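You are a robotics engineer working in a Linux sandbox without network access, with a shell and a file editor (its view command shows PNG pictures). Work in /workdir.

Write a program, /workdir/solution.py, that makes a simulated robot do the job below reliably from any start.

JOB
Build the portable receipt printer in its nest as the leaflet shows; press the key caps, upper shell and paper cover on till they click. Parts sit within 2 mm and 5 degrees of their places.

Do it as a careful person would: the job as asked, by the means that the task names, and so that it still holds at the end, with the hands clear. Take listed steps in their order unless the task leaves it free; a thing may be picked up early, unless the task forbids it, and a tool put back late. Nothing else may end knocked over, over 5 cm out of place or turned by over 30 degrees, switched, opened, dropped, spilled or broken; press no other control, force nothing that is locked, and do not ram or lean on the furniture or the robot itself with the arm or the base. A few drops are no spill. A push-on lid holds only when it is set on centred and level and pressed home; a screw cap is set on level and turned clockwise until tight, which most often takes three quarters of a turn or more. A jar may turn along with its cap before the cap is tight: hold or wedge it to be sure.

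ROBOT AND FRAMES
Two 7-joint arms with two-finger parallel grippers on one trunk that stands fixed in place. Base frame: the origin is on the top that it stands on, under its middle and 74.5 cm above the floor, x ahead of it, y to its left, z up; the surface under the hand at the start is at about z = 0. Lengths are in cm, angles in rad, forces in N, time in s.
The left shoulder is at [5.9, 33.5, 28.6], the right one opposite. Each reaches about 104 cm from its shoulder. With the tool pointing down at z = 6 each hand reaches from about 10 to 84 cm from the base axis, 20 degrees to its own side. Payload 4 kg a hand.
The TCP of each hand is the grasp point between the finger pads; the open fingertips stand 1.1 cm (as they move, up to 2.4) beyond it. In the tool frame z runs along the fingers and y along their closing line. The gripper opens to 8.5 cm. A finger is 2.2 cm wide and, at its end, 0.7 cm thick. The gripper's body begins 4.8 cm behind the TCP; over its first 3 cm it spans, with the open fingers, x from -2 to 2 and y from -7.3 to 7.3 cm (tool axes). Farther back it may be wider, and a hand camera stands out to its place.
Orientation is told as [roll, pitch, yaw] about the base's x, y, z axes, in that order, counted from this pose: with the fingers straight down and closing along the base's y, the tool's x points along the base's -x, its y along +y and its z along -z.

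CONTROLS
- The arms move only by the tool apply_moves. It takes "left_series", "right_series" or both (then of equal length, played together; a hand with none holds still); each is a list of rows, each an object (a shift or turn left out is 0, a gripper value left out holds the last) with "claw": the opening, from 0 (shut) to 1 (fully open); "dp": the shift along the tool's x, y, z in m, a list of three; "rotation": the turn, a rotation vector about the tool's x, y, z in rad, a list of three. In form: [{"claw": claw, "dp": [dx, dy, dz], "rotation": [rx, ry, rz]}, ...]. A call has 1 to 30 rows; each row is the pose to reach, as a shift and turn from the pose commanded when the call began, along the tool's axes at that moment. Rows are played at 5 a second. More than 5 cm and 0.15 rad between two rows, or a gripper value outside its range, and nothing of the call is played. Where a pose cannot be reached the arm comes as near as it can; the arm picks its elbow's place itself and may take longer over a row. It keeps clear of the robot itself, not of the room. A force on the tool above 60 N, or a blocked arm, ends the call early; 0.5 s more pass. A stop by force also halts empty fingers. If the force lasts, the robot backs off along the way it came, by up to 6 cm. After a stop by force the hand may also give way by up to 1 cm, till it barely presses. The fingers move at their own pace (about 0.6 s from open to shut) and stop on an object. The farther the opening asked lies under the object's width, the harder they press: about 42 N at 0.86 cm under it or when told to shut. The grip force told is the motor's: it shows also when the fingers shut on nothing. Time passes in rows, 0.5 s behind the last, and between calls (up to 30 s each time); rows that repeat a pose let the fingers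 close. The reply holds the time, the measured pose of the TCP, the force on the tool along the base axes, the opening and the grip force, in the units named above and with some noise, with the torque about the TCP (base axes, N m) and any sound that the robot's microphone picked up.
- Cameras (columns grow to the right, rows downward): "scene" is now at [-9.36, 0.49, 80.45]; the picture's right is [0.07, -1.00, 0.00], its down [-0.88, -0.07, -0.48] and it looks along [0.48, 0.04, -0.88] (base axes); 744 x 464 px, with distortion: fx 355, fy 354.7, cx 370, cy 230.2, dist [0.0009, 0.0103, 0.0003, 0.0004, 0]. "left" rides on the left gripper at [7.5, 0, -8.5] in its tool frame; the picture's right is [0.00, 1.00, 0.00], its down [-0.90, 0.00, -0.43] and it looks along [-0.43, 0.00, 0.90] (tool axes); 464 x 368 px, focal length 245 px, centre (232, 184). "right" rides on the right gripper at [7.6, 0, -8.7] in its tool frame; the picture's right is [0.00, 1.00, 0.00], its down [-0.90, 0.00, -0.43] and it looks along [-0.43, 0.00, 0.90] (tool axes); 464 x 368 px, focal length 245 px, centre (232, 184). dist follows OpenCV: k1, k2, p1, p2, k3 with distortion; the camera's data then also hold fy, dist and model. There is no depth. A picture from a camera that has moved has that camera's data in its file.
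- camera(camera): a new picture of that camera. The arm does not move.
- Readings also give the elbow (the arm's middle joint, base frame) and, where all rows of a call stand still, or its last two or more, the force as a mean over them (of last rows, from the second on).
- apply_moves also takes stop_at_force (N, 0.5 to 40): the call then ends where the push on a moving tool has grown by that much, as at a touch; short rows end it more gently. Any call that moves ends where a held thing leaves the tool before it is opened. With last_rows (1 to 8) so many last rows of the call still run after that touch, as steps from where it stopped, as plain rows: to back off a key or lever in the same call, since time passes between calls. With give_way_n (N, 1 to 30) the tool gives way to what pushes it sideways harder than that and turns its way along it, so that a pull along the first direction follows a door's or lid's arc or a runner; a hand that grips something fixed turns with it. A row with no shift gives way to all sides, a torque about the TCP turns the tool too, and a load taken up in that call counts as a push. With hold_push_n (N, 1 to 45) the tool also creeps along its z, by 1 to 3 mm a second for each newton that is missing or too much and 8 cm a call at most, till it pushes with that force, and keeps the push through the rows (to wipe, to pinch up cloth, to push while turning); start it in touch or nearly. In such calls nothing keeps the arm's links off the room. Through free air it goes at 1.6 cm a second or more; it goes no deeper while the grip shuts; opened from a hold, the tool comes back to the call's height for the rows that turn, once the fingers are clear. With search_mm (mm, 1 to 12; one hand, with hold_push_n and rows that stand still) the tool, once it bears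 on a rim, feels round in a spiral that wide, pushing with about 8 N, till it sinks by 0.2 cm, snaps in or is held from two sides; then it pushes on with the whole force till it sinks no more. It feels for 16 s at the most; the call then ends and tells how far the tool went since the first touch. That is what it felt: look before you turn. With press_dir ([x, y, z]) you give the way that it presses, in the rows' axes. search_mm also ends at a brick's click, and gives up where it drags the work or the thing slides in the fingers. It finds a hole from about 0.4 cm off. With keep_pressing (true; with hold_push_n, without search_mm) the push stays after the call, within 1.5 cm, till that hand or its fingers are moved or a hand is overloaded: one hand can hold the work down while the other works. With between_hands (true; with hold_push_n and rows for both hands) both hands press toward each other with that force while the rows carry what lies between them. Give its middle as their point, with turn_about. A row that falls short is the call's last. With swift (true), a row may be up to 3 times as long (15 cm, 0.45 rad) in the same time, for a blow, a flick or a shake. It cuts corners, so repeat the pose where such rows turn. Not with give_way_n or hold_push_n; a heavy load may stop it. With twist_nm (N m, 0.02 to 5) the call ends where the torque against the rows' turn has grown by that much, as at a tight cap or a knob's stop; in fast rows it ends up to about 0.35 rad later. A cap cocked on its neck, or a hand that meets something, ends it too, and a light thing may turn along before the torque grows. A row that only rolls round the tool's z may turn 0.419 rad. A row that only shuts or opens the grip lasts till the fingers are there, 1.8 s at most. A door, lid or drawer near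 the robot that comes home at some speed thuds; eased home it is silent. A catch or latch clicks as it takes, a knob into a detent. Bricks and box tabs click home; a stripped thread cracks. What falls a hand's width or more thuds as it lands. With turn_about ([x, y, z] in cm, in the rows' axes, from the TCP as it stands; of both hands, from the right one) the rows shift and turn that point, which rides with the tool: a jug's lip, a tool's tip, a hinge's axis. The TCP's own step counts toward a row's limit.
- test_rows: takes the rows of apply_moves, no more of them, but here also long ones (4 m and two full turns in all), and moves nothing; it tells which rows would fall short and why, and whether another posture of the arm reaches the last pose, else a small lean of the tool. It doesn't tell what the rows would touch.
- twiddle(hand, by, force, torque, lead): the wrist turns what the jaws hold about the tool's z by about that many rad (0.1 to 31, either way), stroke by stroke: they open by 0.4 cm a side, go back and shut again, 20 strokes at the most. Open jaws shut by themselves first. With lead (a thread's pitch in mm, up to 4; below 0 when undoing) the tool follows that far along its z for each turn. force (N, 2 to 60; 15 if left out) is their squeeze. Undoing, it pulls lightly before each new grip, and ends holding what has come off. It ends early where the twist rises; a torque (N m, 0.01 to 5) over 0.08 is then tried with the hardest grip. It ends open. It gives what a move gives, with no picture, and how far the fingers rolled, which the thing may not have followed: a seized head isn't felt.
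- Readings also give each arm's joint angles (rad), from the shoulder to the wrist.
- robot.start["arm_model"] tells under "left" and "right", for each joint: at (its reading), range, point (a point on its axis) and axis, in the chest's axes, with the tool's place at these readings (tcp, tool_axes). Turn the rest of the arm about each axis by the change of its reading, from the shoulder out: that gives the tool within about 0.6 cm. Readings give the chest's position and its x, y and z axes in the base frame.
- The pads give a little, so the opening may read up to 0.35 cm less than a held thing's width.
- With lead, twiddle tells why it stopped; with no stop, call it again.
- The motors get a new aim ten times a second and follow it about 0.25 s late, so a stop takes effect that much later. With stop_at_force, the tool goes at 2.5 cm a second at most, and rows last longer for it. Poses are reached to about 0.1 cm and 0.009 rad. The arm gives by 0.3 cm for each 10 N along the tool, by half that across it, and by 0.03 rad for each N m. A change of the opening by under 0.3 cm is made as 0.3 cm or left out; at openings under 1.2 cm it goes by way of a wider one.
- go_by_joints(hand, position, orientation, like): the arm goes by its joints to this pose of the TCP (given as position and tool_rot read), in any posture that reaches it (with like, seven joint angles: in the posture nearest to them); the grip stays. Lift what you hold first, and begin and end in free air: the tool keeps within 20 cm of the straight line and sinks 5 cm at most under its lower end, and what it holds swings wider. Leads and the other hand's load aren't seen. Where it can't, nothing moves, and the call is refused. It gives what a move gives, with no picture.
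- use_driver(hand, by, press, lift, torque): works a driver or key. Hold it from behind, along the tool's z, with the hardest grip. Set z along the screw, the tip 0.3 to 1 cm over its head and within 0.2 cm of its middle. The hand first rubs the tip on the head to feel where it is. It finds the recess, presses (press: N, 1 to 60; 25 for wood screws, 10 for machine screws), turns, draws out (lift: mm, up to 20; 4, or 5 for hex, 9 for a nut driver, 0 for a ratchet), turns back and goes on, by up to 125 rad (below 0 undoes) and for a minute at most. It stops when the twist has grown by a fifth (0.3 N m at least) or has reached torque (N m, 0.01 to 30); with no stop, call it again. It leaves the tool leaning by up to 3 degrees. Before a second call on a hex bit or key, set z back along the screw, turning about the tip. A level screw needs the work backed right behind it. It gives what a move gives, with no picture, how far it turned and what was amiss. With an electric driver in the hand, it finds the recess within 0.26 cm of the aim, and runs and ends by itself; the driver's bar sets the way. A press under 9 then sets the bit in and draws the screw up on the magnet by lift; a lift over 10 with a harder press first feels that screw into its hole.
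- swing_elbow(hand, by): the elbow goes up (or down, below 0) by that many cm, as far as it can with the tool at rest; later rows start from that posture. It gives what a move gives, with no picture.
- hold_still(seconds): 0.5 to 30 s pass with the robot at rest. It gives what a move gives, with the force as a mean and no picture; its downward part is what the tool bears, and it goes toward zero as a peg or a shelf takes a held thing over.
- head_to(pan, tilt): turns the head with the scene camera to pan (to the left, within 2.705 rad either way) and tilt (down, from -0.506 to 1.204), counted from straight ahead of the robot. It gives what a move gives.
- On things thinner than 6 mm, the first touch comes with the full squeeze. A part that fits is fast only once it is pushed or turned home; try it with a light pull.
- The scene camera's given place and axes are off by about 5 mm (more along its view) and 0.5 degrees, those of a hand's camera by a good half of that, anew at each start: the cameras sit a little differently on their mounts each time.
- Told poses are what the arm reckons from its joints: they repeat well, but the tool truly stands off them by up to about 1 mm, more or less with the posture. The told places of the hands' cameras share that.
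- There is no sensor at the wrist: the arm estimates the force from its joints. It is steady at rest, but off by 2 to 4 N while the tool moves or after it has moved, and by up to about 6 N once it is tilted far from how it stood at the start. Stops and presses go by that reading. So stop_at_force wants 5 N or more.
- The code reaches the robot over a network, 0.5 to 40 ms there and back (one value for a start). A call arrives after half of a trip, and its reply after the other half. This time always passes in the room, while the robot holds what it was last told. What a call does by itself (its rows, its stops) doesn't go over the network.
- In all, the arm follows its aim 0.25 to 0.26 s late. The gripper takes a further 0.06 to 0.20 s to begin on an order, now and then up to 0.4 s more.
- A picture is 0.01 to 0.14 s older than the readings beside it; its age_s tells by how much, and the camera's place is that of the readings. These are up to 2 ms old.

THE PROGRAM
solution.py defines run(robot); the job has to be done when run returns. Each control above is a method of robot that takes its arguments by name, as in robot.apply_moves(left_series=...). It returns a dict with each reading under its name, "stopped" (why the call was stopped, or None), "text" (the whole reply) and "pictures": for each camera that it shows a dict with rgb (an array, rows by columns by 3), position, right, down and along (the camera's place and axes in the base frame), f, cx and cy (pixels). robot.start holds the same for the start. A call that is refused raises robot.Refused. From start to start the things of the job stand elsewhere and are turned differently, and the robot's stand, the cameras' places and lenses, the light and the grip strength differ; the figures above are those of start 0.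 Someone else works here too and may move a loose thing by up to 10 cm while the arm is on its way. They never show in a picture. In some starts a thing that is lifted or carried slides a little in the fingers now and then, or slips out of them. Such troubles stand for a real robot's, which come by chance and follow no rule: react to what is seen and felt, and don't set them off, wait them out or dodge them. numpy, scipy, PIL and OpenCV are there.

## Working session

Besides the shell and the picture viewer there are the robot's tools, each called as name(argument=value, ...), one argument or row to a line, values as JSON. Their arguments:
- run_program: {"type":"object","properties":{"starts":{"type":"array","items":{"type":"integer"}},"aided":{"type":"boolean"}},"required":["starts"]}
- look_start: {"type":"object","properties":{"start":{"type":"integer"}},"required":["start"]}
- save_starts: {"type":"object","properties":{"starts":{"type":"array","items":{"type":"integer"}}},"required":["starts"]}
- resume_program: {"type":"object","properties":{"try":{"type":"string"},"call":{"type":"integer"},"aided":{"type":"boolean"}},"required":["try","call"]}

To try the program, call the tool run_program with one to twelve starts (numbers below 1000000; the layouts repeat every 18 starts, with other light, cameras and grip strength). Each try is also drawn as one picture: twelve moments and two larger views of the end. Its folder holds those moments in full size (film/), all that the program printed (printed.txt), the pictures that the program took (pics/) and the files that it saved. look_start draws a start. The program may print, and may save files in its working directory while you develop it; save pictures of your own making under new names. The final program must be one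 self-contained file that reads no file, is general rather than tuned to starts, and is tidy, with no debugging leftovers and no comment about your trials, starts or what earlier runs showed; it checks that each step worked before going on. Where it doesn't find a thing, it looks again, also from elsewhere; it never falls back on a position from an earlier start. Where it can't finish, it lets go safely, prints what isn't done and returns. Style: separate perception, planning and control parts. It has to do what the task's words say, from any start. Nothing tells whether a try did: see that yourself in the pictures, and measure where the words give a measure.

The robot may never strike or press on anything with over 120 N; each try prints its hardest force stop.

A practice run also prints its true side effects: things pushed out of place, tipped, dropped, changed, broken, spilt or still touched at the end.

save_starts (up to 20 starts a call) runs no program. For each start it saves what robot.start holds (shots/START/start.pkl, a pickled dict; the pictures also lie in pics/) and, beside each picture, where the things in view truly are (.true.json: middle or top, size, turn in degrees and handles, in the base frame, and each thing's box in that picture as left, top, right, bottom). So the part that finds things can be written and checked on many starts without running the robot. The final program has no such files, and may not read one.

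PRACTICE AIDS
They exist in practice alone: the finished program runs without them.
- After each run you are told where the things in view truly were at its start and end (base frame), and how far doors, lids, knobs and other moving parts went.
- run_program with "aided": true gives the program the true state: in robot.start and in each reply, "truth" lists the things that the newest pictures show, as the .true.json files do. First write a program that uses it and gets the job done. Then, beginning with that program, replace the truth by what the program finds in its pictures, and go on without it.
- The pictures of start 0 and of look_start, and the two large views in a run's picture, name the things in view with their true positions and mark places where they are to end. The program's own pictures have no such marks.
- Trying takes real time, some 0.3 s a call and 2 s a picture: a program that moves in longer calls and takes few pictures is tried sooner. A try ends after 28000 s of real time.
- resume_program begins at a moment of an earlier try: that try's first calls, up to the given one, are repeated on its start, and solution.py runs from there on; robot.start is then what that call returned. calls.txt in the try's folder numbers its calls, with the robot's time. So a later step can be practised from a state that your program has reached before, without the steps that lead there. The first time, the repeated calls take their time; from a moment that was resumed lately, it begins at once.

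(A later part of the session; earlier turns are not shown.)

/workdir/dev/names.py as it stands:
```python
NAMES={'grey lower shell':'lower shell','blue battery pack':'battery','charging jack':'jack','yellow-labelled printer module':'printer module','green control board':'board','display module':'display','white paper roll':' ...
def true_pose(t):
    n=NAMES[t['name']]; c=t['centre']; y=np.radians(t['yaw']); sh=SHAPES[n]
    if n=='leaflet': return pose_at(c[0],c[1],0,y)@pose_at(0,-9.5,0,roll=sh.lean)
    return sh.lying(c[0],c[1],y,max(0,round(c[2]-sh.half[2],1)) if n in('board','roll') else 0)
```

```bash
cd /workdir; cat src/e_control.py; cat dev/tail.py
```

```text
# ======================================================================== control

class Arm:
    """Moves one arm and takes pictures with its camera. `readings` is shared with the other arm."""

    def __init__(self, robot, side, limb, readings):
        self.robot, self.side, self.limb, self.readings = robot, side, limb, readings
        self.mount = inverse(self.tool) @ told_camera(robot.start["pictures"][side])
        self.aim = self.tool        # the pose that the arm was last told to take; rows count from there
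        self.load = None
        self.clicks = 0

    def reading(self, name):
        return np.array(self.readings[f"{self.side}_{name}"], float)

    @property
    def tool(self):
        roll, pitch, yaw = self.reading("tool_rot")
        return pose_at(*self.reading("position"), yaw, pitch, roll) @ FINGERS_DOWN

    @property
    def opening(self):
        return float(self.reading("opening"))

    @property
    def sense(self):
        return 1 if self.side == "left" else -1

    @property
    def polar(self):
        """The arm's polar pose, with the winding counted as its last joint has it."""
        polar = self.limb.polar(self.tool)
        by_joint = PI - self.sense * self.reading("joint angles")[6]
        polar[3] = by_joint + wrapped(polar[3] - by_joint)
        return polar

    @property
    def spheres(self):
        return self.limb.spheres(self.tool, hand_spheres(self.opening, self.load), self.reading("elbow"))

    @property
    def floor(self):
        """The least height at which the TCP travels."""
        corners = placed(self.load.pose, SHAPES[self.load.name].corners) if self.load else np.zeros((1, 3))
        return CRUISE + max(fingertip(0), -(corners @ self.tool[2, :3]).min())

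    def above(self, tool):
        return raised(tool, max(self.floor - tool[2, 3], 3.0))

    def series(self, steps):
        """The rows for (pose, opening) steps, with turns that go on growing past half a turn."""
        rows, turn = [], np.zeros(3)
        for pose, opening in steps:
            twist = twist_between(self.aim, pose)
            turn = min((twist[3:] + 2 * PI * k * unit(twist[3:]) for k in (0, -1)), key=lambda t: np.linalg.norm(t - turn))
            if np.linalg.norm(turn) > 5.2:
                break
            rows.append({"dp": (twist[:3] / 100).tolist(), "rotation": turn.tolist()})
            if opening is not None:
                rows[-1]["claw"] = float(np.clip(opening / FULL_OPENING, 0, 1))
        return {f"{self.side}_series": rows}

    def order(self, control, goal=None, **arguments):
        """Calls one of the robot's controls, which may have a goal for the tool. Tells whether it ran to its end."""
        try:
            reply = control(**arguments)
        except self.robot.Refused as refusal:
            raise Trouble(f"the {self.side} arm refused a move ({refusal})") from None
        self.readings.update(reply)
        self.clicks += "snap" in reply["text"].partition("heard")[2]
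        done = not reply["stopped"] and "out of reach" not in reply["text"]
        miss = twist_between(self.tool, self.tool if goal is None else goal)
        self.aim = twisted(self.tool, 0.75 * miss * (done and np.linalg.norm(miss[:3]) < 0.3))
        return done

    def play(self, steps, **options):
        """Goes through (pose, opening) steps. Tells whether it got to the last one without a stop."""
        calls = [steps[k:k + 30] for k in range(0, len(steps), 30)]
        return all(self.order(self.robot.apply_moves, call[-1][0], **self.series(call), **options) for call in calls)

    def try_out(self, steps):
        """Whether the arm can go through the steps, and whether it can reach the last one at all."""
        try:
            text = self.robot.test_rows(**self.series(steps[::-1][::len(steps) // 30 + 1][::-1]))["text"]
        except self.robot.Refused:
            return True, True
        return "every row is in reach" in text, "no clear posture" not in text

    def go(self, *legs, **options):
        """Goes straight along each leg: (pose, longest step) or (pose, longest step, opening)."""
        steps, pose = [], self.aim
        for goal, step, *opening in legs:
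            twist = twist_between(pose, goal)
            count = int(max(np.linalg.norm(twist[:3]) / step, np.linalg.norm(twist[3:]) / 0.135)) + 1
            steps += [(twisted(pose, twist * (k + 1) / count), opening[0] if opening else None) for k in range(count)]
            pose = goal
        return self.play(steps, **options)

    def rise(self):
        """Goes straight up to the travelling height."""
        if self.tool[2, 3] < self.floor - 0.3:
            self.go((raised(self.aim, 1.2), 0.6), (self.above(self.aim), 2.5))

    def set_opening(self, opening):
        return self.play([(self.aim, opening)] * 2)

    def push(self, force, **options):
        """Presses straight down."""
        rows = self.series([(self.aim, None)] * (2 if options else 6))
        self.order(self.robot.apply_moves, **rows, hold_push_n=force, press_dir=(-self.aim[2, :3]).tolist(), **options)

    def raise_elbow(self):
        try:
            self.order(self.robot.swing_elbow, hand=self.side, by=30)
        except Trouble:
            pass

    def unwind(self):
        """Gets the upper arm out of a twisted posture, with the tool at a safe height. Tells whether there was one."""
        if abs(self.reading("joint angles")[2]) < 1.25:
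            return False
        self.go((raised(self.tool, max(self.floor + 8 - self.tool[2, 3], 0)), 3))
        bearing, winding = self.polar[[0, 3]]
        like = [-self.sense * bearing, 0.4, 0.0, 1.6, 0.0, 1.3, self.sense * (PI - winding)]
        return self.order(self.robot.go_by_joints, hand=self.side, position=self.reading("position").tolist(),
                          orientation=self.reading("tool_rot").tolist(), like=[float(angle) for angle in like])

    def look(self):
        view = View(self.robot.camera(camera=self.side)["pictures"][self.side], self.tool @ self.mount)
        view.hide_fingers(self.tool, self.opening)
        view.balance(self.tool[:3, 3], 20)
        return view


class Mover:
    """Takes the two arms about the room along the planner's ways."""

    def __init__(self, robot, planner):
        self.planner = planner
        readings = dict(robot.start)
        self.arms = {side: Arm(robot, side, planner.limbs[side], readings) for side in SIDES}

    def travel(self, arm, goal, opening=None, then=()):
        """Takes a clear way to the goal, if the arm can also reach the poses that follow."""
        for _ in range(2):
            hand = hand_spheres(max(arm.opening, opening or 0), arm.load)
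            ways = self.planner.ways(arm.side, arm.polar, arm.limb.polar(goal), hand, arm.floor,
                                     self.arms[other_side(arm.side)].spheres)
            for way in islice(ways, 0, 30, 5):
                playable, reachable = arm.try_out([(tool, opening) for tool in (*way, *then)])
                if playable:
                    return arm.play([(tool, opening) for tool in (*way, way[-1])])
                if not reachable:
                    break
            if not arm.unwind():
                break
        return False

    def make_room(self, arm, tools):
        """Parks the other arm, unless it is clear already of this one's work at and between the poses."""
        idle = self.arms[other_side(arm.side)]
        polar = [arm.polar] + [arm.limb.polar(tool) for tool in tools]
        sweep = np.concatenate([np.linspace(a, b, 6) for a, b in zip(polar, polar[1:])])
        busy = arm.limb.spheres(arm.limb.tools(sweep), OPEN_HAND).reshape(-1, 4)
        if mutual_gaps(idle.spheres, busy) < 9:
            self.park(idle, busy)

    def park(self, arm, busy):
        return any(polar_distance(polar, arm.polar) < 3 or self.travel(arm, arm.limb.tools(polar)[0])
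                   for polar in self.planner.parking(arm.side, arm.polar, busy)[:8])

    def visit(self, arm, tool, then=(), later=()):
        """Takes an open, empty hand to a pose, with the other arm out of its way there and at the `later` poses."""
        self.make_room(arm, [tool, *later])
        return self.travel(arm, tool, FULL_OPENING, then)

    def withdraw(self, point):
        """Takes both hands well away from a point of the bench."""
        for arm in self.arms.values():
            if np.linalg.norm(arm.tool[:2, 3] - point[:2]) < 30:
                self.park(arm, beads(point, point + [0, 0, 40], 14, 4))


# ------------------------------------------------------------------------ dev harness
import pickle, os, time, traceback
np.set_printoptions(precision=2, suppress=True, linewidth=200)
exec(open('/workdir/dev/names.py').read())
CFG = {}
exec(open('/workdir/dev/cfg.py').read(), CFG)
LOG = open('log.txt', 'w')
def log(*a):
    print(*a, file=LOG, flush=True)
class Spy:
    def __init__(s, r):
        s.r = r; s.start = r.start; s.Refused = r.Refused; s.n = CFG.get('CALL', 0); s.truth = {}; s.pics = 0; s.last = dict(r.start); s.note(r.start)
    def note(s, rep):
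        for t in rep.get('truth') or []:
            s.truth[NAMES.get(t['name'], t['name'])] = t
    def __getattr__(s, k):
        def call(**kw):
            s.n += 1
            if s.last.get('clock', 0) > CFG.get('CAP', 1100): log('TROUBLE clock cap'); raise SystemExit
            try: rep = getattr(s.r, k)(**kw)
            except s.r.Refused as e: log('  [%d] REFUSED' % s.n, k, str(e)[:300]); raise
            s.note(rep); s.last.update({a: b for a, b in rep.items() if a != 'pictures'})
            if k in ('apply_moves', 'swing_elbow', 'go_by_joints'):
                side = kw.get('hand') or ('left' if 'left_series' in kw else 'right'); rows = kw.get(side + '_series', ())
                extra = [l for l in rep['text'].splitlines() if not l.startswith(('left_', 'right_', 'clock', 'chest', 'head', 'stopped in')) and 'joints allow a turn' not in l]
                j = rep[side + '_joint angles']
                log('  [%d] %.1f %s %s %s' % (s.n, rep['clock'], side[0], 'n%d' % len(rows) if rows else k, ' '.join('%s=%s' % (a[:5], b) for a, b in kw.items() if 'series' not in a and rows)), rep[side + '_position'], 'yaw %.2f' % rep[side + '_tool_rot'][2], 'F', rep[side + '_wrist_force'], 'o', rep[side + '_opening'], 'j %.1f %.1f %.1f %.1f' % (j[0], j[1], j[2], j[6]), (rep['stopped'] or '').split('; the commanded')[0].replace('the force on the tool changed by as much as was asked', 'FORCE'), ' | '.join(extra)[:400])
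            elif k == 'test_rows':
                if 'every row' not in rep['text']: log('  [%d] test' % s.n, rep['text'][:200].replace('\n', ' '))
            elif k == 'camera':
                s.pic = rep['pictures'][kw['camera']]; s.seen = rep.get('truth'); log('  [%d] picture %s #%d' % (s.n, kw['camera'], len(VIEWS))); s.pics += 1
            else: log('  [%d]' % s.n, k, kw)
            return rep
        return call
VIEWS = []
def shape_name(shape): return [n for n in SHAPES if SHAPES[n] is shape][0]
def vs_truth(n, pose):
    t = JOB.spy.truth.get(n); sh = SHAPES[n]
    if not t: return ''
    return 'vs truth %s %.1f%s' % (placed(pose, sh.middle) - t['centre'], np.degrees(wrapped((heading(pose) - np.radians(t['yaw'])) * sh.fold) / max(sh.fold, 1)), ' tilt %d' % t['tilt'] if t.get('tilt') and n != 'roll' else '')
_fit = fit; DEPTH = [0]
def fit(view, shape, guess, *a, **k):
    f = _fit(view, shape, guess, *a, **k)
    if DEPTH[0] or not hasattr(view, 'rec'): return f
    n = shape_name(shape); d = twist_between(guess, f.pose)
    log('      fit %s q%.2f n%d' % (n, f.quality, f.count), d[:3], np.degrees(d[3:]).round(1), vs_truth(n, f.pose), '| guess', vs_truth(n, guess)[9:])
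    view.rec['fits'].append((n, guess, f.pose, f.quality, [(shape_name(s), p) for s, p in (a[0] if a else ())], a[1:]))
    return f
_best_fit = best_fit
def best_fit(view, shape, *a, **k):
    DEPTH[0] += 1
    try: f = _best_fit(view, shape, *a, **k)
    finally: DEPTH[0] -= 1
    n = shape_name(shape); log('      best %s q%.2f n%d' % (n, f.quality, f.count), f.pose[:3, 3], vs_truth(n, f.pose) if f.count else '')
    return f
_calibrate = calibrate
def calibrate(views, shape, *a):
    r = _calibrate(views, shape, *a); log('      calibrated on', shape_name(shape), r[0][:3], np.degrees(r[0][3:]), 'q%.2f' % r[1].quality, r[1].pose[:3, 3], '%.1f' % np.degrees(heading(r[1].pose))); return r
_look = Arm.look
def look(arm, *a, **k):
    v = _look(arm, *a, **k)
    v.rec = dict(pic=JOB.spy.pic, side=arm.side, tool=arm.tool, opening=arm.opening, mount=arm.mount, load=arm.load and (arm.load[0], arm.load[1], tuple(arm.load[2])), things=dict(JOB.things), seated=list(JOB.seated), truth=JOB.spy.seen, fits=[], call=JOB.spy.n, step=getattr(JOB, 'step', None))
    VIEWS.append(v.rec); return v
Arm.look = look
def show(x):
    if isinstance(x, Plan): return '%s cost %.1f grip %s open %.1f tilt %.2f final %s' % (x.side, x.cost, np.round(x.grip[:5], 2), x.opening, np.arccos(min(1, -x.pick[2, 2])), x.final)
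    return x if isinstance(x, str) else x.side if isinstance(x, Arm) else str(x) if isinstance(x, np.ndarray) and x.shape == (3,) else ''
def traced(cls, name):
    f = getattr(cls, name)
    def g(self, *a, **k):
        log('%s %s' % (name, ' '.join(map(show, a))))
        try: return f(self, *a, **k)
        except Trouble as t:
            if not hasattr(t, 'told'): t.told = 1; log('   TROUBLE in', name, t)
            raise
    setattr(cls, name, g)
for _c, _ns in ((Job, 'next_part approach take insert set_down free_hands press_home'), (Lookout, 'calibrate find view_of look_round'), (Mover, 'park withdraw')):
    for _n in _ns.split(): traced(_c, _n)
_ro = Lookout.read_overview
def read_overview(self, *a):
    t = time.process_time(); old = set(self.things); _ro(self, *a); log('overview %.0fs' % (time.process_time() - t))
    for n in SEARCH_ORDER:
        if n not in old: log('     ', n, self.things[n][:2, 3] if n in self.things else 'MISSING', vs_truth(n, self.things[n]) if n in self.things else '', len(self.leads.get(n, ())))
Lookout.read_overview = read_overview
_li = Job.lower_into
def lower_into(self, arm, put):
    r = _li(self, arm, put); d = twist_between(put, arm.tool); log('      lowered', r, d[:3], np.degrees(d[3:]).round(1)); return r
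Job.lower_into = lower_into
_cf = Lookout.confirm
def confirm(self, arm, name, turn):
    r = _cf(self, arm, name, turn); st = SHAPES[name].seat; d = twist_between(self.things[st.host] @ st.pose, self.things[name] @ inverse(turn)); log('      confirmed', name, r, d[:3], np.degrees(d[3:]).round(1)); return r
Lookout.confirm = confirm
_ih = Lookout.in_hand
def in_hand(self, view, arm):
    r = _ih(self, view, arm)
    if r is not arm.load: log('      SLID', (r.pose - arm.load.pose)[:3, 3])
    return r
Lookout.in_hand = in_hand
_mount = Job.mount
def mount(self, name):
    if name in self.seated: return
    self.step = name; L = self.lookout
    pickle.dump(dict(things=self.things, seated=self.seated, mounts={s: a.mount for s, a in self.arms.items()}, busy=self.busy_side, start={k: self.spy.start[k] for k in ('arm_model', 'chest axes', 'chest position')}, sure=L.sure, leads=L.leads, on_bench=L.on_bench, overview={k: v for k, v in L.overview.__dict__.items() if k not in ('known_slopes', 'rgb')}), open('state_%d.pkl' % self.spy.n, 'wb'))
    log('==== %s at call %d' % (name, self.spy.n))
    if name == CFG.get('STOP'): raise SystemExit
    return _mount(self, name)
Job.mount = mount
if CFG.get('RESUME'):
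    ST = pickle.load(open(CFG['RESUME'], 'rb'))
    def survey(self):
        self.things.update(ST['things']); self.seated += ST['seated']; JOB.busy_side = ST['busy']; self.sure |= ST['sure']; self.leads = ST['leads']; self.on_bench = ST['on_bench']
        self.overview = View.__new__(View); self.overview.__dict__.update(ST['overview'])
        for s, a in JOB.arms.items(): a.mount = ST['mounts'][s]
    Lookout.survey = survey
if CFG.get('PATCH'): exec(open(CFG['PATCH']).read())
def run(robot):
    global JOB
    spy = Spy(robot)
    if CFG.get('RESUME'):
        now = spy.start if 'left_position' in spy.start else robot.hold_still(seconds=0.5)
        spy.start = dict(now, **ST['start']); spy.start['pictures'] = pickle.load(open('/workdir/shots/1/start.pkl', 'rb'))['pictures']
    JOB = Job(spy); JOB.spy = spy
    try: JOB.run()
    except SystemExit: pass
    except Exception: traceback.print_exc(); log(traceback.format_exc())
    finally:
        pickle.dump(VIEWS, open('views.pkl', 'wb')); log('END seated', len(JOB.seated), 'clock', spy.last.get('clock'), 'pics', spy.pics, 'cpu %.0f' % time.process_time())
```

```bash
cd /workdir; cat src/f_job.py
```

```text
# ======================================================================== the job

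GOOD_FIT, CLEAR_FIT = 0.42, 0.5
LANDMARKS = ("nest", "upper shell", "lower shell", "board", "printer module", "battery")
# How far a thing may be from where it is expected: along and about the three axes.
IN_NEST = np.array([0.15, 0.15, 0.02, 0.002, 0.002, 0.012])
IN_SEAT = np.array([0.2, 0.2, 0.1, 0.01, 0.01, 0.03])
IN_HAND = np.array([0.25, 0.06, 0.15, 0.004, 0.04, 0.012])


class Lookout:
    """Keeps the places of the things up to date, and goes looking for those that are missing."""

    def __init__(self, robot, planner, mover):
        self.robot, self.planner, self.mover = robot, planner, mover
        self.things = planner.things
        self.seated = []
        self.sure = set()           # the things that a hand camera has seen where they are thought to be
        self.leads = {}             # other places where the head camera may have seen a thing
        self.overview = None
        self.on_bench = [limb.shoulder[:2] for limb in planner.limbs.values()]

    @property
    def loose(self):
        return [name for name in STEPS if name in self.things and name not in self.seated]

    def around(self, point, reach, *skipped):
        """The things near a point, as (shape, pose) pairs."""
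        return [(SHAPES[name], pose) for name, pose in self.things.items() if name not in (*skipped, "board rest")
                and np.linalg.norm(pose[:2, 3] - point[:2]) < reach + SHAPES[name].radius]

    def beside(self, name):
        return self.around(self.things[name][:3, 3], SHAPES[name].radius + 4, name)

    def is_bare(self, point, radius):
        """Whether there is free bench top around a point. The top is sure to reach between the things seen on it."""
        outline = cv2.convexHull(np.array(self.on_bench, np.float32))
        return cv2.pointPolygonTest(outline, point[:2].tolist(), False) > 0 and self.overview.is_bare(point, radius)

    # ---- with the head camera

    def read_overview(self, picture):
        """Takes the things that have no place yet from a picture of the whole bench."""
        view = View(picture)
        view.hide_spheres(TRUNK)
        for arm in self.mover.arms.values():
            view.hide_spheres(np.concatenate([arm.spheres, arm.limb.column]))
        view.balance(np.array([25.0, 0, 0]), 45)
        for name in SEARCH_ORDER:
            if name not in self.things and (name == "nest" or "nest" in self.things):
                finds = sightings(view, name, self.things)
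                self.leads[name] = [pose[:3, 3] for _, pose in finds[:4]]
                if finds and finds[0][0] > (0.2 if name in STEPS else 0.25):
                    self.things[name] = finds[0][1]
            if name in TALL and name in self.things:
                view.hidden |= view.outlines([(SHAPES[name], self.things[name])])
        self.overview = view

    def look_round(self, pan):
        self.robot.head_to(pan=float(pan), tilt=1.15)
        self.read_overview(self.robot.camera(camera="scene")["pictures"]["scene"])

    def survey(self):
        """Finds the nest and the room, measures how the hand cameras sit, and has a close look at each part."""
        self.read_overview(self.robot.start["pictures"]["scene"])
        for arm in self.mover.arms.values():
            arm.raise_elbow()
        for pan in (0.0, 0.9, -0.9):
            if "nest" not in self.things:
                self.look_round(pan)
        if "nest" not in self.things:
            raise Trouble("the nest is nowhere to be seen")
        self.on_bench += list(placed(self.things["nest"], [(-30, 20, 0), (30, 20, 0)])[:, :2])
        for arm in self.mover.arms.values():
            self.calibrate(arm)
        if not any("nest" in self.sure or self.inspect_nest() for _ in range(4)):
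            raise Trouble("the nest can't be made out")
        for name in STEPS:
            if name not in self.sure:
                self.find(name)

    # ---- with the hand cameras

    def calibrate(self, arm):
        """Finds how the hand's camera sits, from three views of a large thing."""
        windings = (1.4, PI, 2 * PI - 1.4)[::1 if arm.polar[3] < PI else -1]
        for name in (name for name in LANDMARKS if name in self.things):
            choices = [self.planner.viewpoints(arm.side, self.things[name][:3, 3], height, winding)
                       for winding, height in zip(windings, (9.5, 17, 9.5))]
            if not all(tools and tools[0][0] < 4 for tools in choices):
                continue
            views = [arm.look() for tools in choices if any(self.mover.visit(arm, tool) for _, tool in tools[:3])]
            if len(views) < 3:
                continue
            twist, found = calibrate(views, SHAPES[name], self.things[name], 0.3 if name == "nest" else PI, self.beside(name))
            if found.quality > 0.55:
                arm.mount = twisted(arm.mount, twist)
                self.settle(name, found.pose)
                if name == "nest" and facing(views, found.pose) is not found.pose:
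                    self.things["nest"] = facing(views, found.pose)
                    self.things["leaflet"] = leaflet_pose(self.overview, self.things["nest"])
                self.refresh(views[1])
                return

    def inspect_nest(self):
        shape, guess = SHAPES["nest"], self.things["nest"]
        view = self.view_of(guess[:3, 3])
        found = view and best_fit(view, shape, matches(view, shape, guess, 2.5, 0.2), self.beside("nest"))
        if found and found.quality > CLEAR_FIT:
            self.settle("nest", levelled(found.pose, 0.0))
        return "nest" in self.sure

    def settle(self, name, pose):
        """Notes where a hand camera has seen a thing. The first such thing shows how far the head camera is off."""
        if not self.sure and name in self.things:
            error = (pose - self.things[name])[:3, 3] * [1, 1, 0]
            self.things.update({other: shifted(place, error) for other, place in self.things.items()})
            self.overview.camera = shifted(self.overview.camera, error)
        self.things[name] = pose
        self.sure.add(name)
        self.on_bench.append(pose[:2, 3])
        if name == "board" and pose[2, 3] > 1 and "board rest" not in self.things:
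            self.things["board rest"] = raised(pose, -pose[2, 3])

    def may_lie(self, name, pose):
        """Whether there is room for a thing at a pose. The leaflet's pictures and its lower edge can look like parts."""
        x, y, _ = placed(inverse(levelled(self.things["leaflet"], 0)), pose[:3, 3])
        return ((abs(x) > 22 or not -1.5 < y < 25)
                and all(thing_gap(name, pose, other, self.things[other]) > -0.35 for other in self.sure - {name} if other in self.things))

    def spot(self, view, name, point, reach=12.0):
        """Looks in a picture for a loose thing near a point, and notes its pose if it is there."""
        shape, others = SHAPES[name], self.around(point, reach + 4, name)
        fits = [best_fit(view, shape, search(view, shape, point, reach, others), others)]
        if name in self.things:
            fits.append(best_fit(view, shape, [(1.0, self.things[name])], others))
        if name in self.sure and name in self.things:
            fits += [found for found in [fit(view, shape, self.things[name], others)] if offset(shape, self.things[name], found.pose)[0] < 0.4]
        fits = [found for found in fits if found.quality > CLEAR_FIT and found.count > 9
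                and view.share(shape, found.pose) > 0.45 and self.may_lie(name, found.pose)]
        if fits:
            self.settle(name, max(fits, key=lambda found: found.quality).pose)
        return bool(fits)

    def refresh(self, view, skip=None):
        """Checks the loose things that should be in full view, and follows those that have been moved."""
        for name in (*self.loose, "cradle"):
            shape, pose = SHAPES[name], self.things.get(name)
            if name == skip or pose is None or view.share(shape, pose) < 0.9 or view.depth(pose[:3, 3]) > 30:
                continue
            if name not in self.sure or fit(view, shape, pose, self.beside(name)).quality < GOOD_FIT:
                if not self.spot(view, name, pose[:3, 3], 12.0 if name in self.sure else 4.0):
                    self.sure.discard(name)

    def view_of(self, point):
        """A picture of a point of the bench from the hand that gets there best. One that is there already turns."""
        choices = []
        for arm in self.mover.arms.values():
            distance, winding = np.linalg.norm(arm.tool[:2, 3] - point[:2]), arm.polar[3]
            winding += np.copysign(2.0, PI - winding) * (distance < 7)
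            choices += [(cost + 0.04 * distance, arm, tool) for cost, tool in self.planner.viewpoints(arm.side, point, 15, winding)[:3]]
        for _, arm, tool in sorted(choices, key=first):
            if self.mover.visit(arm, tool):
                return arm.look()

    def haunts(self, name):
        """Points at which to look for a part: where it was, where the head camera may see it, and then everywhere."""
        last = self.things.get(name, self.things["nest"])[:3, 3]
        if name in self.things:
            yield from (last, last)
            del self.things[name]
        for pan in (None, np.arctan2(last[1], last[0] + 16)):
            if pan is not None:
                self.mover.withdraw(last)
                self.look_round(pan)
            yield from (point for point in self.leads.pop(name, []) if np.linalg.norm(point - last) > 4)
            self.things.pop(name, None)
        yield from self.planner.sweep(last)

    def find(self, name):
        """Looks for a loose part till a hand camera has seen it clearly."""
        self.sure.discard(name)
        for point in self.haunts(name):
            view = self.view_of(point)
            if view:
                found = self.spot(view, name, point, 14.0)
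                self.refresh(view, name)
                if found:
                    return True
        return False

    # ---- at the nest

    def in_hand(self, view, arm):
        """The arm's load as it is known, or as the picture shows it where it has clearly slid in the fingers."""
        name, pose, grip = arm.load
        shape, expected = SHAPES[name], arm.tool @ pose
        others, tips = self.around(expected[:3, 3], 12), arm.tool @ pose_at(z=fingertip(grip.width))
        for doubt, least in ((1.0, 0.5), (2.5, 0.6)):
            found = fit(view, shape, expected, others, doubt * IN_HAND, tips)
            if found.quality > least:
                shift, angle = offset(shape, expected, found.pose)
                return Load(name, inverse(arm.tool) @ found.pose, grip) if shift > 0.3 or angle > 0.06 else arm.load
        return arm.load

    def align(self, view, body):
        """Measures the nest together with all that is in it. The body, a (shape, pose) pair, may hide some of that."""
        nest, group = self.things["nest"], ["nest", *self.seated]
        riders = [(SHAPES[name], self.things[name]) for name in self.seated]
        found = fit(view, SHAPES["nest"], nest, [body, *self.around(nest[:3, 3], 14, *group)], IN_NEST, riders=riders)
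        if found.quality > GOOD_FIT:
            change = levelled(found.pose, nest[2, 3]) @ inverse(nest)
            self.things.update({name: change @ self.things[name] for name in group})

    def measure_host(self, view, host, body):
        self.align(view, body)
        found = fit(view, SHAPES[host], self.things[host], [body, *self.beside(host)], 0.4 * IN_NEST)
        if found.quality > GOOD_FIT and found.count > 50:
            self.things[host] = levelled(found.pose, self.things[host][2, 3])

    def in_seat(self, view, name, turn):
        """Whether a part that has been let go is in its seat; None where the picture doesn't tell."""
        shape, seat = SHAPES[name], SHAPES[name].seat
        self.align(view, (shape, self.things.pop(name)))
        self.things[name] = wanted = self.things[seat.host] @ seat.pose @ turn
        if seat.lead > shape.top:       # sunk in a bay, it shows no edges but only its bright top
            top = placed(wanted, [(x * shape.half[0], 0, shape.top) for x in (-0.6, 0, 0.6)])
            return True if sample(view.balanced, view.project(top)).min() > 0.7 else None
        found = fit(view, shape, wanted, self.beside(name), IN_SEAT)
        if found.quality < GOOD_FIT:
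            return False if found.quality < 0.25 and found.count > 60 and not shape.clear else None
        shift, angle = offset(shape, wanted, found.pose)
        fits = shift < 0.3 and angle < 0.08
        self.things[name] = levelled(found.pose, wanted[2, 3]) if fits else found.pose
        return fits

    def confirm(self, arm, name, turn):
        """Checks a part that was felt to go home. It is believed to be there unless it is seen to be elsewhere."""
        view, point = arm.look(), self.things[name][:3, 3]
        verdict = self.in_seat(view, name, turn)
        if verdict is None:
            view = self.view_of(point) or view
            verdict = self.in_seat(view, name, turn)
        if verdict is None:
            verdict = not self.spot(view, name, point, 14.0) or np.linalg.norm(self.things[name][:3, 3] - point) < 0.3
        return verdict


class Job:
    """Mounts the parts one by one."""

    def __init__(self, robot):
        self.things = {}
        self.planner = Planner(robot.start, self.things)
        self.mover = Mover(robot, self.planner)
        self.lookout = Lookout(robot, self.planner, self.mover)
        self.arms, self.seated = self.mover.arms, self.lookout.seated
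        self.busy_side = None
        self.failed_picks = []

    # ---- choosing what to do

    def plans(self, name, due):
        """The plans for a part, the best first. Only one that is due goes to its seat."""
        def cost(plan):
            arm = self.arms[plan.side]
            failures = sum(np.abs(twist_between(plan.pick, pick) * [1, 1, 1, 3, 3, 3]).max() < 1 for pick in self.failed_picks)
            return (plan.cost + 0.2 * abs(arm.limb.polar(plan.pick)[3] - arm.polar[3]) + (plan.side != self.busy_side)
                    + 4 * failures)

        seatings = self.planner.seatings(name) if due else []
        plans = self.planner.direct(name, self.things[name], seatings)
        if min(map(cost, plans), default=np.inf) > 8 and (seatings or not due):
            plans += [plan._replace(cost=plan.cost + 4) for plan in self.planner.staged(name, self.lookout.is_bare, seatings)]
        best = {}
        for plan in sorted(plans, key=cost):
            best.setdefault((plan.side, plan.pick.tobytes()), plan)
        return list(best.values())[:8]

    def next_part(self, name):
        """The part to take in hand now: the one that is due, or one that is in its way."""
        if name not in self.lookout.sure and not self.lookout.find(name):
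            raise Missing(f"the {name} is nowhere to be seen")
        for other in self.lookout.loose:
            if other != name and thing_gap(name, self.planner.seat_of(name), other, self.things[other]) < 0.3:
                return other
        if not self.plans(name, True):
            for gap, other in self.planner.neighbours(name, self.lookout.loose):
                if gap < 4 and self.plans(other, False):
                    return other
        return name

    # ---- taking a part

    def approach(self, name, due):
        """Brings the fingers close over the part and makes sure how it lies. Gives the plan for it."""
        seen_from = None
        for _ in range(6):
            plans = self.plans(name, due)
            for plan in plans:
                arm = self.arms[plan.side]
                twist = twist_between(arm.tool, arm.above(plan.pick))
                if (seen_from is arm and np.linalg.norm(twist[:3]) < 2.0 and np.linalg.norm(twist[3:]) < 0.25
                        and plan.cost < plans[0].cost + 2):
                    return plan
            for plan in plans:
                arm = self.arms[plan.side]
                if self.mover.visit(arm, arm.above(plan.pick), [plan.pick], [arm.above(plan.goal @ plan.hold)]):
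                    break
                self.failed_picks.append(plan.pick)
            else:
                raise Trouble(f"no hand can get at the {name}")
            self.busy_side, view = arm.side, arm.look()
            seen_from = arm if self.lookout.spot(view, name, self.things[name][:3, 3]) else None
            self.lookout.refresh(view, name)
            if not seen_from and not self.lookout.find(name):
                break
        raise Trouble(f"the {name} is not where it was seen")

    def take(self, name, plan):
        arm, before = self.arms[plan.side], self.things[name]
        clearance = before[2, 3] + SHAPES[name].top + fingertip(plan.opening) + 0.8 - plan.pick[2, 3]
        arm.go((arm.above(plan.pick), 2), (raised(plan.pick, max(clearance, 2.5)), 1.2, plan.opening))
        still = fit(arm.look(), SHAPES[name], before, self.lookout.beside(name))
        if still.quality < 0.3 or np.abs(placed(still.pose, SHAPES[name].corners) - placed(before, SHAPES[name].corners)).max() > 0.25:
            self.failed_picks.append(plan.pick)
            raise Trouble(f"the {name} has moved")
        self.failed_picks.append(plan.pick)
        if not arm.go((plan.pick, 0.5), stop_at_force=8):
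            raise Trouble(f"the fingers met something beside the {name}")
        arm.set_opening(plan.grip.width - 0.9)
        if not -0.45 < arm.opening - plan.grip.width < 0.25:
            arm.set_opening(plan.opening)
            raise Trouble(f"the fingers did not close on the {name} as they should")
        self.failed_picks.pop()
        off = twist_between(plan.pick, arm.tool) * [1, 0, 1, 0, 1, 0]
        arm.load = Load(name, inverse(twisted(plan.hold, off)), plan.grip)
        del self.things[name]
        arm.rise()
        self.check_load(arm)

    def check_load(self, arm):
        if arm.opening < arm.load.grip.width - 0.55 or "left the" in (arm.readings["stopped"] or ""):
            name = arm.load.name
            below = arm.tool @ arm.load.pose
            self.things[name] = SHAPES[name].lying(*below[:2, 3], heading(below), 0.0)
            self.lookout.sure.discard(name)
            arm.load = None
            raise Trouble(f"the {name} slipped out of the fingers")

    def carry(self, arm, hover, put):
        """Takes the part in the hand to a pose from which it can be lowered. Tells whether it got there."""
        self.mover.make_room(arm, [hover])
        arrived = self.mover.travel(arm, hover, then=[put])
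        self.check_load(arm)
        return arrived

    # ---- putting it down

    def let_go(self, arm, spare):
        name, pose, grip = arm.load
        self.things[name], arm.load = arm.tool @ pose, None
        hover = arm.above(arm.aim)
        arm.go((arm.aim, 1, max(grip.width + spare, 1.3)), (raised(arm.aim, 1.2), 0.7), (hover, 2.5), (hover, 1, FULL_OPENING))

    def set_down(self, arm):
        """Sets the part in the hand down on the bench; one that is due where it can be taken on to its seat."""
        name, pose, grip = arm.load
        held = [Plan(0.0, arm.side, grip, inverse(pose), arm.opening, arm.tool, None, False)]
        seatings = self.planner.seatings(name) if name == STEPS[len(self.seated)] else []
        plans = (self.planner.via_bench(name, held, self.lookout.is_bare, seatings)
                 or self.planner.via_bench(name, held, self.lookout.is_bare))
        for plan in plans[:8]:
            put = plan.goal @ plan.hold
            if self.carry(arm, arm.above(put), put):
                arm.go((raised(put, 2.0), 1.5), (raised(put, 1.2), 0.4))
                if not arm.go((raised(put, -0.8), 0.25), stop_at_force=6):
                    self.let_go(arm, 1.0)
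                    self.things[name] = plan.goal
                    return
                arm.rise()
        raise Trouble(f"there is no way to set the {name} down")

    def free_hands(self):
        """Lifts the hands clear, and sets down what they hold."""
        for arm in self.arms.values():
            try:
                arm.rise()
                if arm.load:
                    self.check_load(arm)
                    self.set_down(arm)
            except Trouble:
                pass

    # ---- seating it

    def line_up(self, arm, turn):
        """Brings the part over its host and measures both; gives the tool's pose that seats the part."""
        name, pose, grip = arm.load
        shape, turn = SHAPES[name], raised(turn, grip.release)
        put = self.planner.seat_of(name) @ turn @ inverse(pose)
        ahead = placed(pose, shape.corners)[:, 0].max()
        if not self.carry(arm, arm.above(put @ pose_at(x=-np.clip(1.3 * (ahead - 1.3), 0, 6))), put):
            raise Trouble(f"there is no way to bring the {name} to its place")
        view = arm.look()
        arm.load = self.lookout.in_hand(view, arm)
        self.lookout.measure_host(view, shape.seat.host, (shape, arm.tool @ arm.load.pose))
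        return self.planner.seat_of(name) @ turn @ inverse(arm.load.pose)

    def lower_into(self, arm, put):
        """Lowers the part into its guides, feeling for them if it lands on a rim. Tells whether it went home."""
        seat, release, clicks = SHAPES[arm.load.name].seat, arm.load.grip.release, arm.clicks
        gate, slack = seat.lead - release, 0.35 if seat.press or seat.clicks else 0.28

        def deep():
            return arm.tool[2, 3] - put[2, 3] < slack

        def home():
            return arm.clicks > clicks if seat.clicks else deep()

        arm.go((arm.above(put), 3), (raised(put, gate + 0.8), 1.5), (raised(put, gate + 0.4), 0.25))
        arm.go((raised(put, gate + 0.3), 0.2), (raised(put, 0 if release else -0.6), 0.2), stop_at_force=6)
        self.check_load(arm)
        if not home() and deep():
            arm.push(12)
        if not home():
            arm.push(16 if seat.clicks else 8, search_mm=3)
        self.check_load(arm)
        return home()

    def press_home(self, arm, name):
        """Presses on a part with shut fingers. Tells whether it clicked."""
        spot, clicks = placed(self.things[name], SHAPES[name].seat.press), arm.clicks
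        tips = placed(arm.aim, [(x, 0, fingertip(0)) for x in (-1.1, 1.1)])
        tool = shifted(arm.aim, spot - [*tips.mean(0)[:2], tips[:, 2].min()])
        arm.go((arm.above(tool), 3, 0.0), (raised(tool, 1.0), 1.5))
        arm.go((raised(tool, -0.5), 0.25), stop_at_force=6)
        for force in (20, 30, 42):
            if arm.clicks == clicks:
                arm.push(force)
        arm.rise()
        arm.set_opening(FULL_OPENING)
        return arm.clicks > clicks

    def insert(self, name, plan):
        arm, seat = self.arms[plan.side], SHAPES[name].seat
        turn, clicks = pose_at(yaw=heading(plan.goal) - heading(self.planner.seat_of(name))), arm.clicks
        for _ in range(2):
            if self.lower_into(arm, self.line_up(arm, turn)):
                break
            arm.rise()
        else:
            raise Trouble(f"the {name} does not go into its place")
        self.let_go(arm, 0.5)
        if seat.press and arm.clicks == clicks and not self.press_home(arm, name):
            raise Trouble(f"the {name} does not click")
        if not self.lookout.confirm(arm, name, turn) and arm.clicks == clicks:
            self.lookout.sure.discard(name)
            raise Trouble(f"the {name} did not stay in its place")
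        self.seated.append(name)

    # ---- the whole

    def mount(self, name):
        """Tries to get a part into its seat till it is there."""
        troubles = []
        self.failed_picks.clear()
        for _ in range(12):
            try:
                part = self.next_part(name)
                plan = self.approach(part, part == name)
                self.take(part, plan)
                if plan.final:
                    return self.insert(name, plan)
                self.set_down(self.arms[plan.side])
            except Trouble as trouble:
                troubles.append(trouble)
                self.free_hands()
                if sum(isinstance(t, Missing) for t in troubles) > 1 or any(arm.load for arm in self.arms.values()):
                    break
        raise troubles[-1] if troubles else Trouble(f"the {name} could not be brought to its place")

    def run(self):
        try:
            self.lookout.survey()
            for name in STEPS:
                self.mount(name)
        except Trouble as trouble:
            print(f"Stopped: {trouble}. Not mounted: {', '.join(STEPS[len(self.seated):])}.")
        if "nest" in self.things:
            self.mover.withdraw(self.things["nest"][:3, 3])


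def run(robot):
    Job(robot).run()
```

```bash
cd /workdir; cat dev/sum.sh dev/show.sh dev/data.py dev/lib.py dev/test_plan.py | head -150; ls runs/022_start167; grep -n -v '^  \[' runs/022_start167/log.txt | cut -c1-170 | head -120
```

```text
#!/bin/bash
# summary of a batch
for d in /workdir/runs/$1_*; do echo "== $(basename $d) $(tail -1 $d/log.txt)"; awk '/^====/{s=$0} /TROUBLE|SLID|confirmed.*False|searc=|REFUSED|Traceback|Error|lowered False|limit at|left the|thud/{print "   ", s, "|", substr($0,1,170)}' $d/log.txt | head -${2:-12}; done
#!/bin/bash
# show.sh RUN from to
sed -n "/==== $2/,/==== $3/p" /workdir/runs/$1*/log.txt | grep -v "picture" | cut -c1-${W:-190} | sed 's/ j -\?[0-9.]* -\?[0-9.]* -\?[0-9.]* -\?[0-9.]*//; s/stopped in row [0-9]* ([a-z]* hand)://; s/  */ /g'
exec(open('/workdir/dev/lib.py').read())
def load(run): return pickle.load(open(glob.glob('/workdir/runs/%s*/views.pkl'%run)[0],'rb'))
def view_of(r):
    if r['mount'] is None or np.shape(r['mount'])==(6,):
        V=View(r['pic']); V.camera=twisted(V.camera,r['mount'] if r['mount'] is not None else np.zeros(6))
    else: V=View(r['pic'],r['tool']@r['mount'])
    V.hide_fingers(r['tool'],r['opening']); V.balance(r['tool'][:3,3],20); return V
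import pickle,json,glob,time,sys
for _f in sorted(glob.glob('/workdir/src/[a-f]_*.py')): exec(compile(open(_f).read(),_f,'exec'))
np.set_printoptions(precision=3,suppress=True,linewidth=150)
NAMES={'grey lower shell':'lower shell','blue battery pack':'battery','charging jack':'jack','yellow-labelled printer module':'printer module','green control board':'board','display module':'display','white paper roll':'roll','green key cap':'green cap','red key cap':'red cap','orange upper shell':'upper shell','smoked paper cover':'cover','leaflet':'leaflet','roll cradle':'cradle','black parts bin':'black bin','yellow parts bin':'yellow bin','board rest':'board rest','nest':'nest'}
def true_pose(t):
    n=NAMES[t['name']]; c=t['centre']; y=np.radians(t['yaw']); sh=SHAPES[n]
    if n=='leaflet': return pose_at(c[0],c[1],0,y)@pose_at(0,-9.5,0,roll=sh.lean)
    return sh.lying(c[0],c[1],y,(1.4 if c[2]>1.5 else 0) if n=='board' else max(0,round(c[2]-1.5,1)) if n=='roll' else 0)
def tool_pose(p,R):
    T=np.eye(4); T[:3,:3]=R; T[:3,3]=p; return T
def draw(view,shape,pose,others=(),half=None,size=400,gamma=0.7):
    c=placed(pose,shape.middle); u,w=view.project(c); half=half or np.linalg.norm(shape.half)*1.25; k=size/(2*half*view.focal[0]/view.depth(c))
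    M=np.array([[k,0,size/2-k*u],[0,k,size/2-k*w]])
    im=(255*(view.rgb.clip(0,255)/255.)**gamma).astype(np.uint8); im[...,2]=np.where(view.hidden>0,np.minimum(255,im[...,2].astype(int)+50),im[...,2])
    im=cv2.warpAffine(im,M,(size,size),flags=cv2.INTER_CUBIC)
    e=Edges(view,[(shape,pose)],others,2)
    if e.count:
        o,f=e.peaks()
        for p,oo,ff in zip(view.project(e.points)@M[:,:2].T+M[:,2],o,f):
            cv2.circle(im,tuple(np.round(p*8).astype(int).tolist()),10,(0,255,0) if ff and abs(oo)<0.8 else (255,0,255),-1,cv2.LINE_AA,3)
    return im
def grid_save(ims,cols,out='/tmp/m0.png'):
    ims=list(ims)+[ims[0]*0]*(-len(ims)%cols)
    cv2.imwrite(out,np.concatenate([np.concatenate(ims[i:i+cols],1) for i in range(0,len(ims),cols)])[...,::-1])
def label(im,t): cv2.putText(im,t,(3,14),0,0.45,(255,255,0),1); return im
exec(open('/workdir/dev/data.py').read())
def layout(k):
    th={}
    for j in (k+36,k):
        for cam in ('left','right','scene'):
            try: T=json.load(open('/workdir/shots/%d/pics/000_%s.true.json'%(j,cam)))
            except FileNotFoundError: continue
            th.update({NAMES[t['name']]:true_pose(t) for t in (T['things'] if isinstance(T,dict) else T)})
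    S=pickle.load(open('/workdir/shots/%d/start.pkl'%k,'rb'))
    if 'nest' not in th:
        V=View(S['pictures']['scene']); V.balance(np.array([25.,0,0]),45); th['nest']=sightings(V,'nest',{})[0][1]
    th['nest'][2,3]=0
    return S,th
if __name__=='__main__':
  for k in map(int,sys.argv[1:]):
    S,th=layout(k); P=Planner(S,th); out=[]
    hull=cv2.convexHull(np.array([p[:2,3] for p in th.values()]+[(6,33),(6,-33)],np.float32))
    bare=lambda p,r: cv2.pointPolygonTest(hull,p[:2].tolist(),False)>0
    for n in STEPS:
        if n in th:
            t0=time.time(); se=P.seatings(n); d=sorted(P.direct(n,th[n],se),key=first)
            if not d or d[0].cost>6:
                s=P.staged(n,bare,se) if se else []
                f=lambda p:'%.1f %s w%.1f t%.2f'%(p.cost,p.side[0],p.grip.width,np.arccos(min(1,-p.hold[2,2])))
                out.append('%s %s seat %s direct %s staged %s %.0fs'%(n,th[n][:2,3].round(0),f(min((p[0] for p in se),key=first)) if se else 'NONE',f(d[0]) if d else '-',f(s[0]) if s else 'NONE',time.time()-t0))
        else: out.append(n+' unseen')
        st=SHAPES[n].seat; th[n]=th[st.host]@st.pose
    print(k,'\n    '.join(out),flush=True)
calls.txt
film
film.png
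log.txt
pics
printed.txt
solution.py
state_182.pkl
state_199.pkl
views.pkl
1:overview 29s
2:      nest [13.71 23.39]  1
3:      leaflet [-7.79 24.39]  1
4:      yellow bin MISSING  0
5:      black bin [-20.34  73.16]  1
6:      upper shell [35.18 43.34] vs truth [ 0.47 -0.46  0.01] 0.5 1
7:      lower shell [33.08 13.59] vs truth [ 0.68 -0.7  -0.26] 0.4 1
8:      board [-0.05 18.59] vs truth [ 0.35 -0.81  0.03] 3.5 1
9:      battery [15.65 -8.54] vs truth [ 0.65 -0.94 -0.06] 1.2 1
10:      roll [ 9.58 62.38] vs truth [ 0.28 -0.72  0.  ] -1.0 1
11:      printer module [ -6.71 -12.6 ] vs truth [ 0.49 -1.03 -0.04] 0.8 1
12:      cradle MISSING  1
13:      cover [-26.56   0.81] vs truth [-51.36 -61.39  -0.02] -0.5 2
14:      red cap [ 4.12 59.59] vs truth [ 0.32 -0.61 -0.01] 0.0 1
15:      green cap [-0.89 30.11] vs truth [ 0.31 -0.69 -0.01] 0.0 1
16:      display [15.62 34.84] vs truth [ 0.42 -0.56  0.02] -3.8 4
17:      jack [-27.25  22.76] vs truth [-38.25  21.36  -0.03] -5.0 2
20:calibrate left
27:      best upper shell q0.91 n128 [34.57 43.82  0.67] vs truth [-0.12  0.02  0.66] -0.0
28:      best upper shell q0.91 n128 [34.57 43.82  0.67] vs truth [-0.12  0.02  0.66] -0.0
29:      best upper shell q0.91 n138 [34.74 43.94  0.59] vs truth [0.04 0.14 0.58] -0.0
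30:      best upper shell q0.81 n140 [34.75 43.81  0.61] vs truth [0.04 0.02 0.6 ] 0.0
31:      calibrated on upper shell [ 0.1  -0.49  0.61] [-0.74 -0.07 -0.06] q0.90 [34.67 43.83  0.  ] -123.9
32:      fit upper shell q0.90 n138 [-0.01  0.   -0.01] [-0.1  0.   0.1] vs truth [-0.02  0.03 -0.02] 0.1 | guess [-0.03  0.03 -0.01] 0.1
33:calibrate right
34:park left 
38:park left 
42:park left 
45:      best nest q0.87 n85 [13.58 24.04 -0.22] 
46:      best nest q0.87 n85 [13.58 24.04 -0.22] 
47:      best nest q0.77 n90 [13.08 24.3  -0.23] 
48:      best nest q0.74 n76 [13.15 24.35 -0.27] 
49:      calibrated on nest [ 0.21 -0.21 -0.3 ] [-0.32  0.19  0.01] q0.82 [13.24 24.   -0.  ] 90.1
50:      best display q0.81 n20 [15.13 35.47  0.  ] vs truth [-0.07  0.07  0.02] 0.2
51:      best display q0.75 n20 [15.13 35.47  0.  ] vs truth [-0.07  0.07  0.02] -1.6
52:find lower shell
53:view_of [32.57 14.09  0.  ]
54:park left 
57:      best lower shell q0.78 n184 [32.37 14.24 -0.  ] vs truth [-0.03 -0.06 -0.26] 0.3
58:      best lower shell q0.77 n183 [32.37 14.24  0.  ] vs truth [-0.03 -0.06 -0.26] 0.3
59:find jack
60:view_of [-27.76  23.25   0.  ]
61:view_of [-27.76  23.25   0.  ]
62:view_of [ 9.22 -3.92  0.  ]
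65:      best jack q0.24 n7 [ -3.03 -10.34  -0.  ] vs truth [-14.03 -11.74  -0.03] -178.6
66:      best battery q0.74 n30 [15.06 -7.61  0.  ] vs truth [ 0.06 -0.01 -0.05] 0.4
67:      best battery q0.74 n30 [15.06 -7.62  0.  ] vs truth [ 0.06 -0.02 -0.05] -0.4
68:withdraw [-27.76  23.25   0.  ]
69:look_round 
72:overview 10s
73:      yellow bin MISSING  0
74:      cradle MISSING  2
75:      jack MISSING  0
76:view_of [-16.76  23.95   0.  ]
77:park left 
81:      best jack q0.00 n0 [0. 0. 0.] 
82:      best board q0.78 n133 [-0.4  19.34  1.4 ] vs truth [ 0.   -0.06  0.03] 0.6
83:      best board q0.77 n133 [-0.4  19.34  1.4 ] vs truth [ 0.   -0.06  0.03] 0.6
84:      best green cap q0.75 n20 [-1.2  30.83 -0.  ] vs truth [-0.    0.03 -0.01] 0.0
85:      best green cap q0.75 n20 [-1.2  30.83  0.  ] vs truth [-0.    0.03 -0.01] 0.0
86:view_of [-16.74   8.95   0.  ]
87:park left 
91:      best jack q0.00 n0 [0. 0. 0.] 
92:      fit board q0.78 n130 [0.   0.11 0.01] [-0.  -0.  -0.1] vs truth [-0.11 -0.07  0.04] 0.5 | guess [ 0.   -0.06  0.03] 0.6
93:view_of [-16.79  38.95   0.  ]
97:      best jack q0.27 n12 [-7.65 39.88  0.  ] vs truth [-18.65  38.48  -0.02] 160.9
98:      fit green cap q0.75 n20 [-0.06 -0.09  0.  ] [-0. -0.  0.] vs truth [-0.07 -0.06 -0.01] 0.0 | guess [-0.    0.03 -0.01] 0.0
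99:view_of [-1.76 23.97  0.  ]
100:park left 
104:      best jack q0.26 n17 [ 1.43 31.34 -0.  ] vs truth [-9.57 29.94 -0.03] -94.4
105:      fit board q0.77 n139 [0.03 0.02 0.01] [ 0.  0. -0.] vs truth [-0.02 -0.03  0.04] 0.6 | guess [ 0.   -0.06  0.03] 0.6
106:      fit green cap q0.64 n21 [-0.06  0.04 -0.  ] [ 0. -0. -0.] vs truth [-0.07  0.08 -0.01] 0.0 | guess [-0.    0.03 -0.01] 0.0
107:view_of [-1.74  8.97  0.  ]
108:park left 
111:      best jack q0.29 n5 [ 0.18 16.36  0.  ] vs truth [-10.82  14.96  -0.02] -3.9
112:      fit board q0.78 n131 [ 0.01 -0.01  0.  ] [ 0.  -0.  -0.2] vs truth [ 0.01 -0.05  0.03] 0.4 | guess [ 0.   -0.06  0.03] 0.6
113:      fit green cap q0.77 n22 [-0.06 -0.03 -0.  ] [ 0. -0. -0.] vs truth [-0.06  0.01 -0.01] 0.0 | guess [-0.    0.03 -0.01] 0.0
114:view_of [-1.79 38.97  0.  ]
117:      best jack q0.41 n11 [-7.58 37.62  0.  ] vs truth [-18.58  36.22  -0.02] -81.6
118:      best red cap q0.84 n21 [ 3.94 60.26 -0.  ] vs truth [ 0.14  0.06 -0.01] 0.0
119:      best red cap q0.84 n21 [ 3.94 60.26 -0.  ] vs truth [ 0.14  0.06 -0.01] 0.0
120:view_of [-16.71  -6.05   0.  ]
121:park right 
127:      best jack q0.38 n14 [-10.68  -9.01  -0.  ] vs truth [-21.68 -10.41  -0.03] -95.9
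128:      best printer module q0.65 n65 [ -7.2 -11.6   0. ] vs truth [ 0.   -0.03 -0.03] -0.5
129:      best printer module q0.68 n65 [ -7.2 -11.6   0. ] vs truth [ 0.   -0.03 -0.03] -0.6
130:view_of [-16.81  53.95   0.  ]
134:      best jack q0.39 n8 [-29.59  57.94  -0.  ] vs truth [-40.59  56.54  -0.03] 85.0
135:view_of [-1.71 -6.03  0.  ]
139:      best jack q0.42 n9 [0.36 1.97 0.  ] vs truth [-10.64   0.57  -0.02] -3.0
140:      fit battery q0.86 n24 [ 0.01 -0.09  0.  ] [-0.  -0.  -0.6] vs truth [ 0.09 -0.1  -0.05] -0.2 | guess [ 0.06 -0.01 -0.05] 0.4
141:view_of [-1.81 53.97  0.  ]
144:      best jack q0.41 n16 [-7.23 41.95 -0.  ] vs truth [-18.23  40.55  -0.03] 86.4
145:      fit red cap q0.81 n17 [-0.08 -0.03 -0.  ] [ 0.  0. -0.] vs truth [ 0.06  0.03 -0.01] 0.0 | guess [ 0.14  0.06 -0.01] 0.0
146:view_of [13.24 24.   -0.  ]
147:park left 
151:      best jack q0.31 n9 [14.22 34.6  -0.  ] vs truth [ 3.22 33.2  -0.03] -64.6
152:      fit lower shell q0.73 n127 [ 0.    0.03 -0.  ] [ 0.  -0.1 -0.3] vs truth [-0.01 -0.04 -0.26] 0.0 | guess [-0.03 -0.06 -0.26] 0.3
153:      fit display q0.83 n20 [-0.    0.07  0.  ] [ 0.  -0.  -0.1] vs truth [-0.15  0.09  0.02] 0.1 | guess [-0.07  0.07  0.02] 0.2
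154:view_of [13.26  9.    0.  ]
155:park left 
158:      best jack q0.61 n17 [11.05  1.39 -0.  ] vs truth [ 0.05 -0.01 -0.03] 1.6
159:      fit battery q0.82 n30 [ 0.01 -0.03 -0.  ] [-0.  -0.  -0.6] vs truth [ 0.08 -0.04 -0.06] -0.2 | guess [ 0.06 -0.01 -0.05] 0.4
160:find roll
161:view_of [ 9.07 62.87  0.  ]
164:      best roll q0.80 n16 [ 9.36 63.1   0.  ] vs truth [ 0.06 -0.    0.  ] 0.3
165:      best roll q0.80 n16 [ 9.36 63.1   0.  ] vs truth [ 0.06 -0.    0.  ] 0.3
166:      fit red cap q0.83 n20 [-0.02 -0.   -0.  ] [ 0.  0. -0.] vs truth [ 0.12  0.06 -0.01] 0.0 | guess [ 0.14  0.06 -0.01] 0.0
167:find cover
168:view_of [-27.07   1.3    0.  ]
169:view_of [-27.07   1.3    0.  ]
170:view_of [-13.3  -14.72   0.  ]
171:park right 
176:      best cover q0.31 n8 [ -7.39 -11.19   0.  ] vs truth [-32.19 -73.39  -0.01] 7.4
177:      fit printer module q0.77 n67 [-0.02 -0.02  0.01] [-0.   0.  -0.1] vs truth [ 0.02 -0.01 -0.03] -0.6 | guess [ 0.   -0.03 -0.03] -0.6
178:withdraw [-27.07   1.3    0.  ]
179:park left 
181:look_round 
184:overview 4s
185:      yellow bin MISSING  0
```

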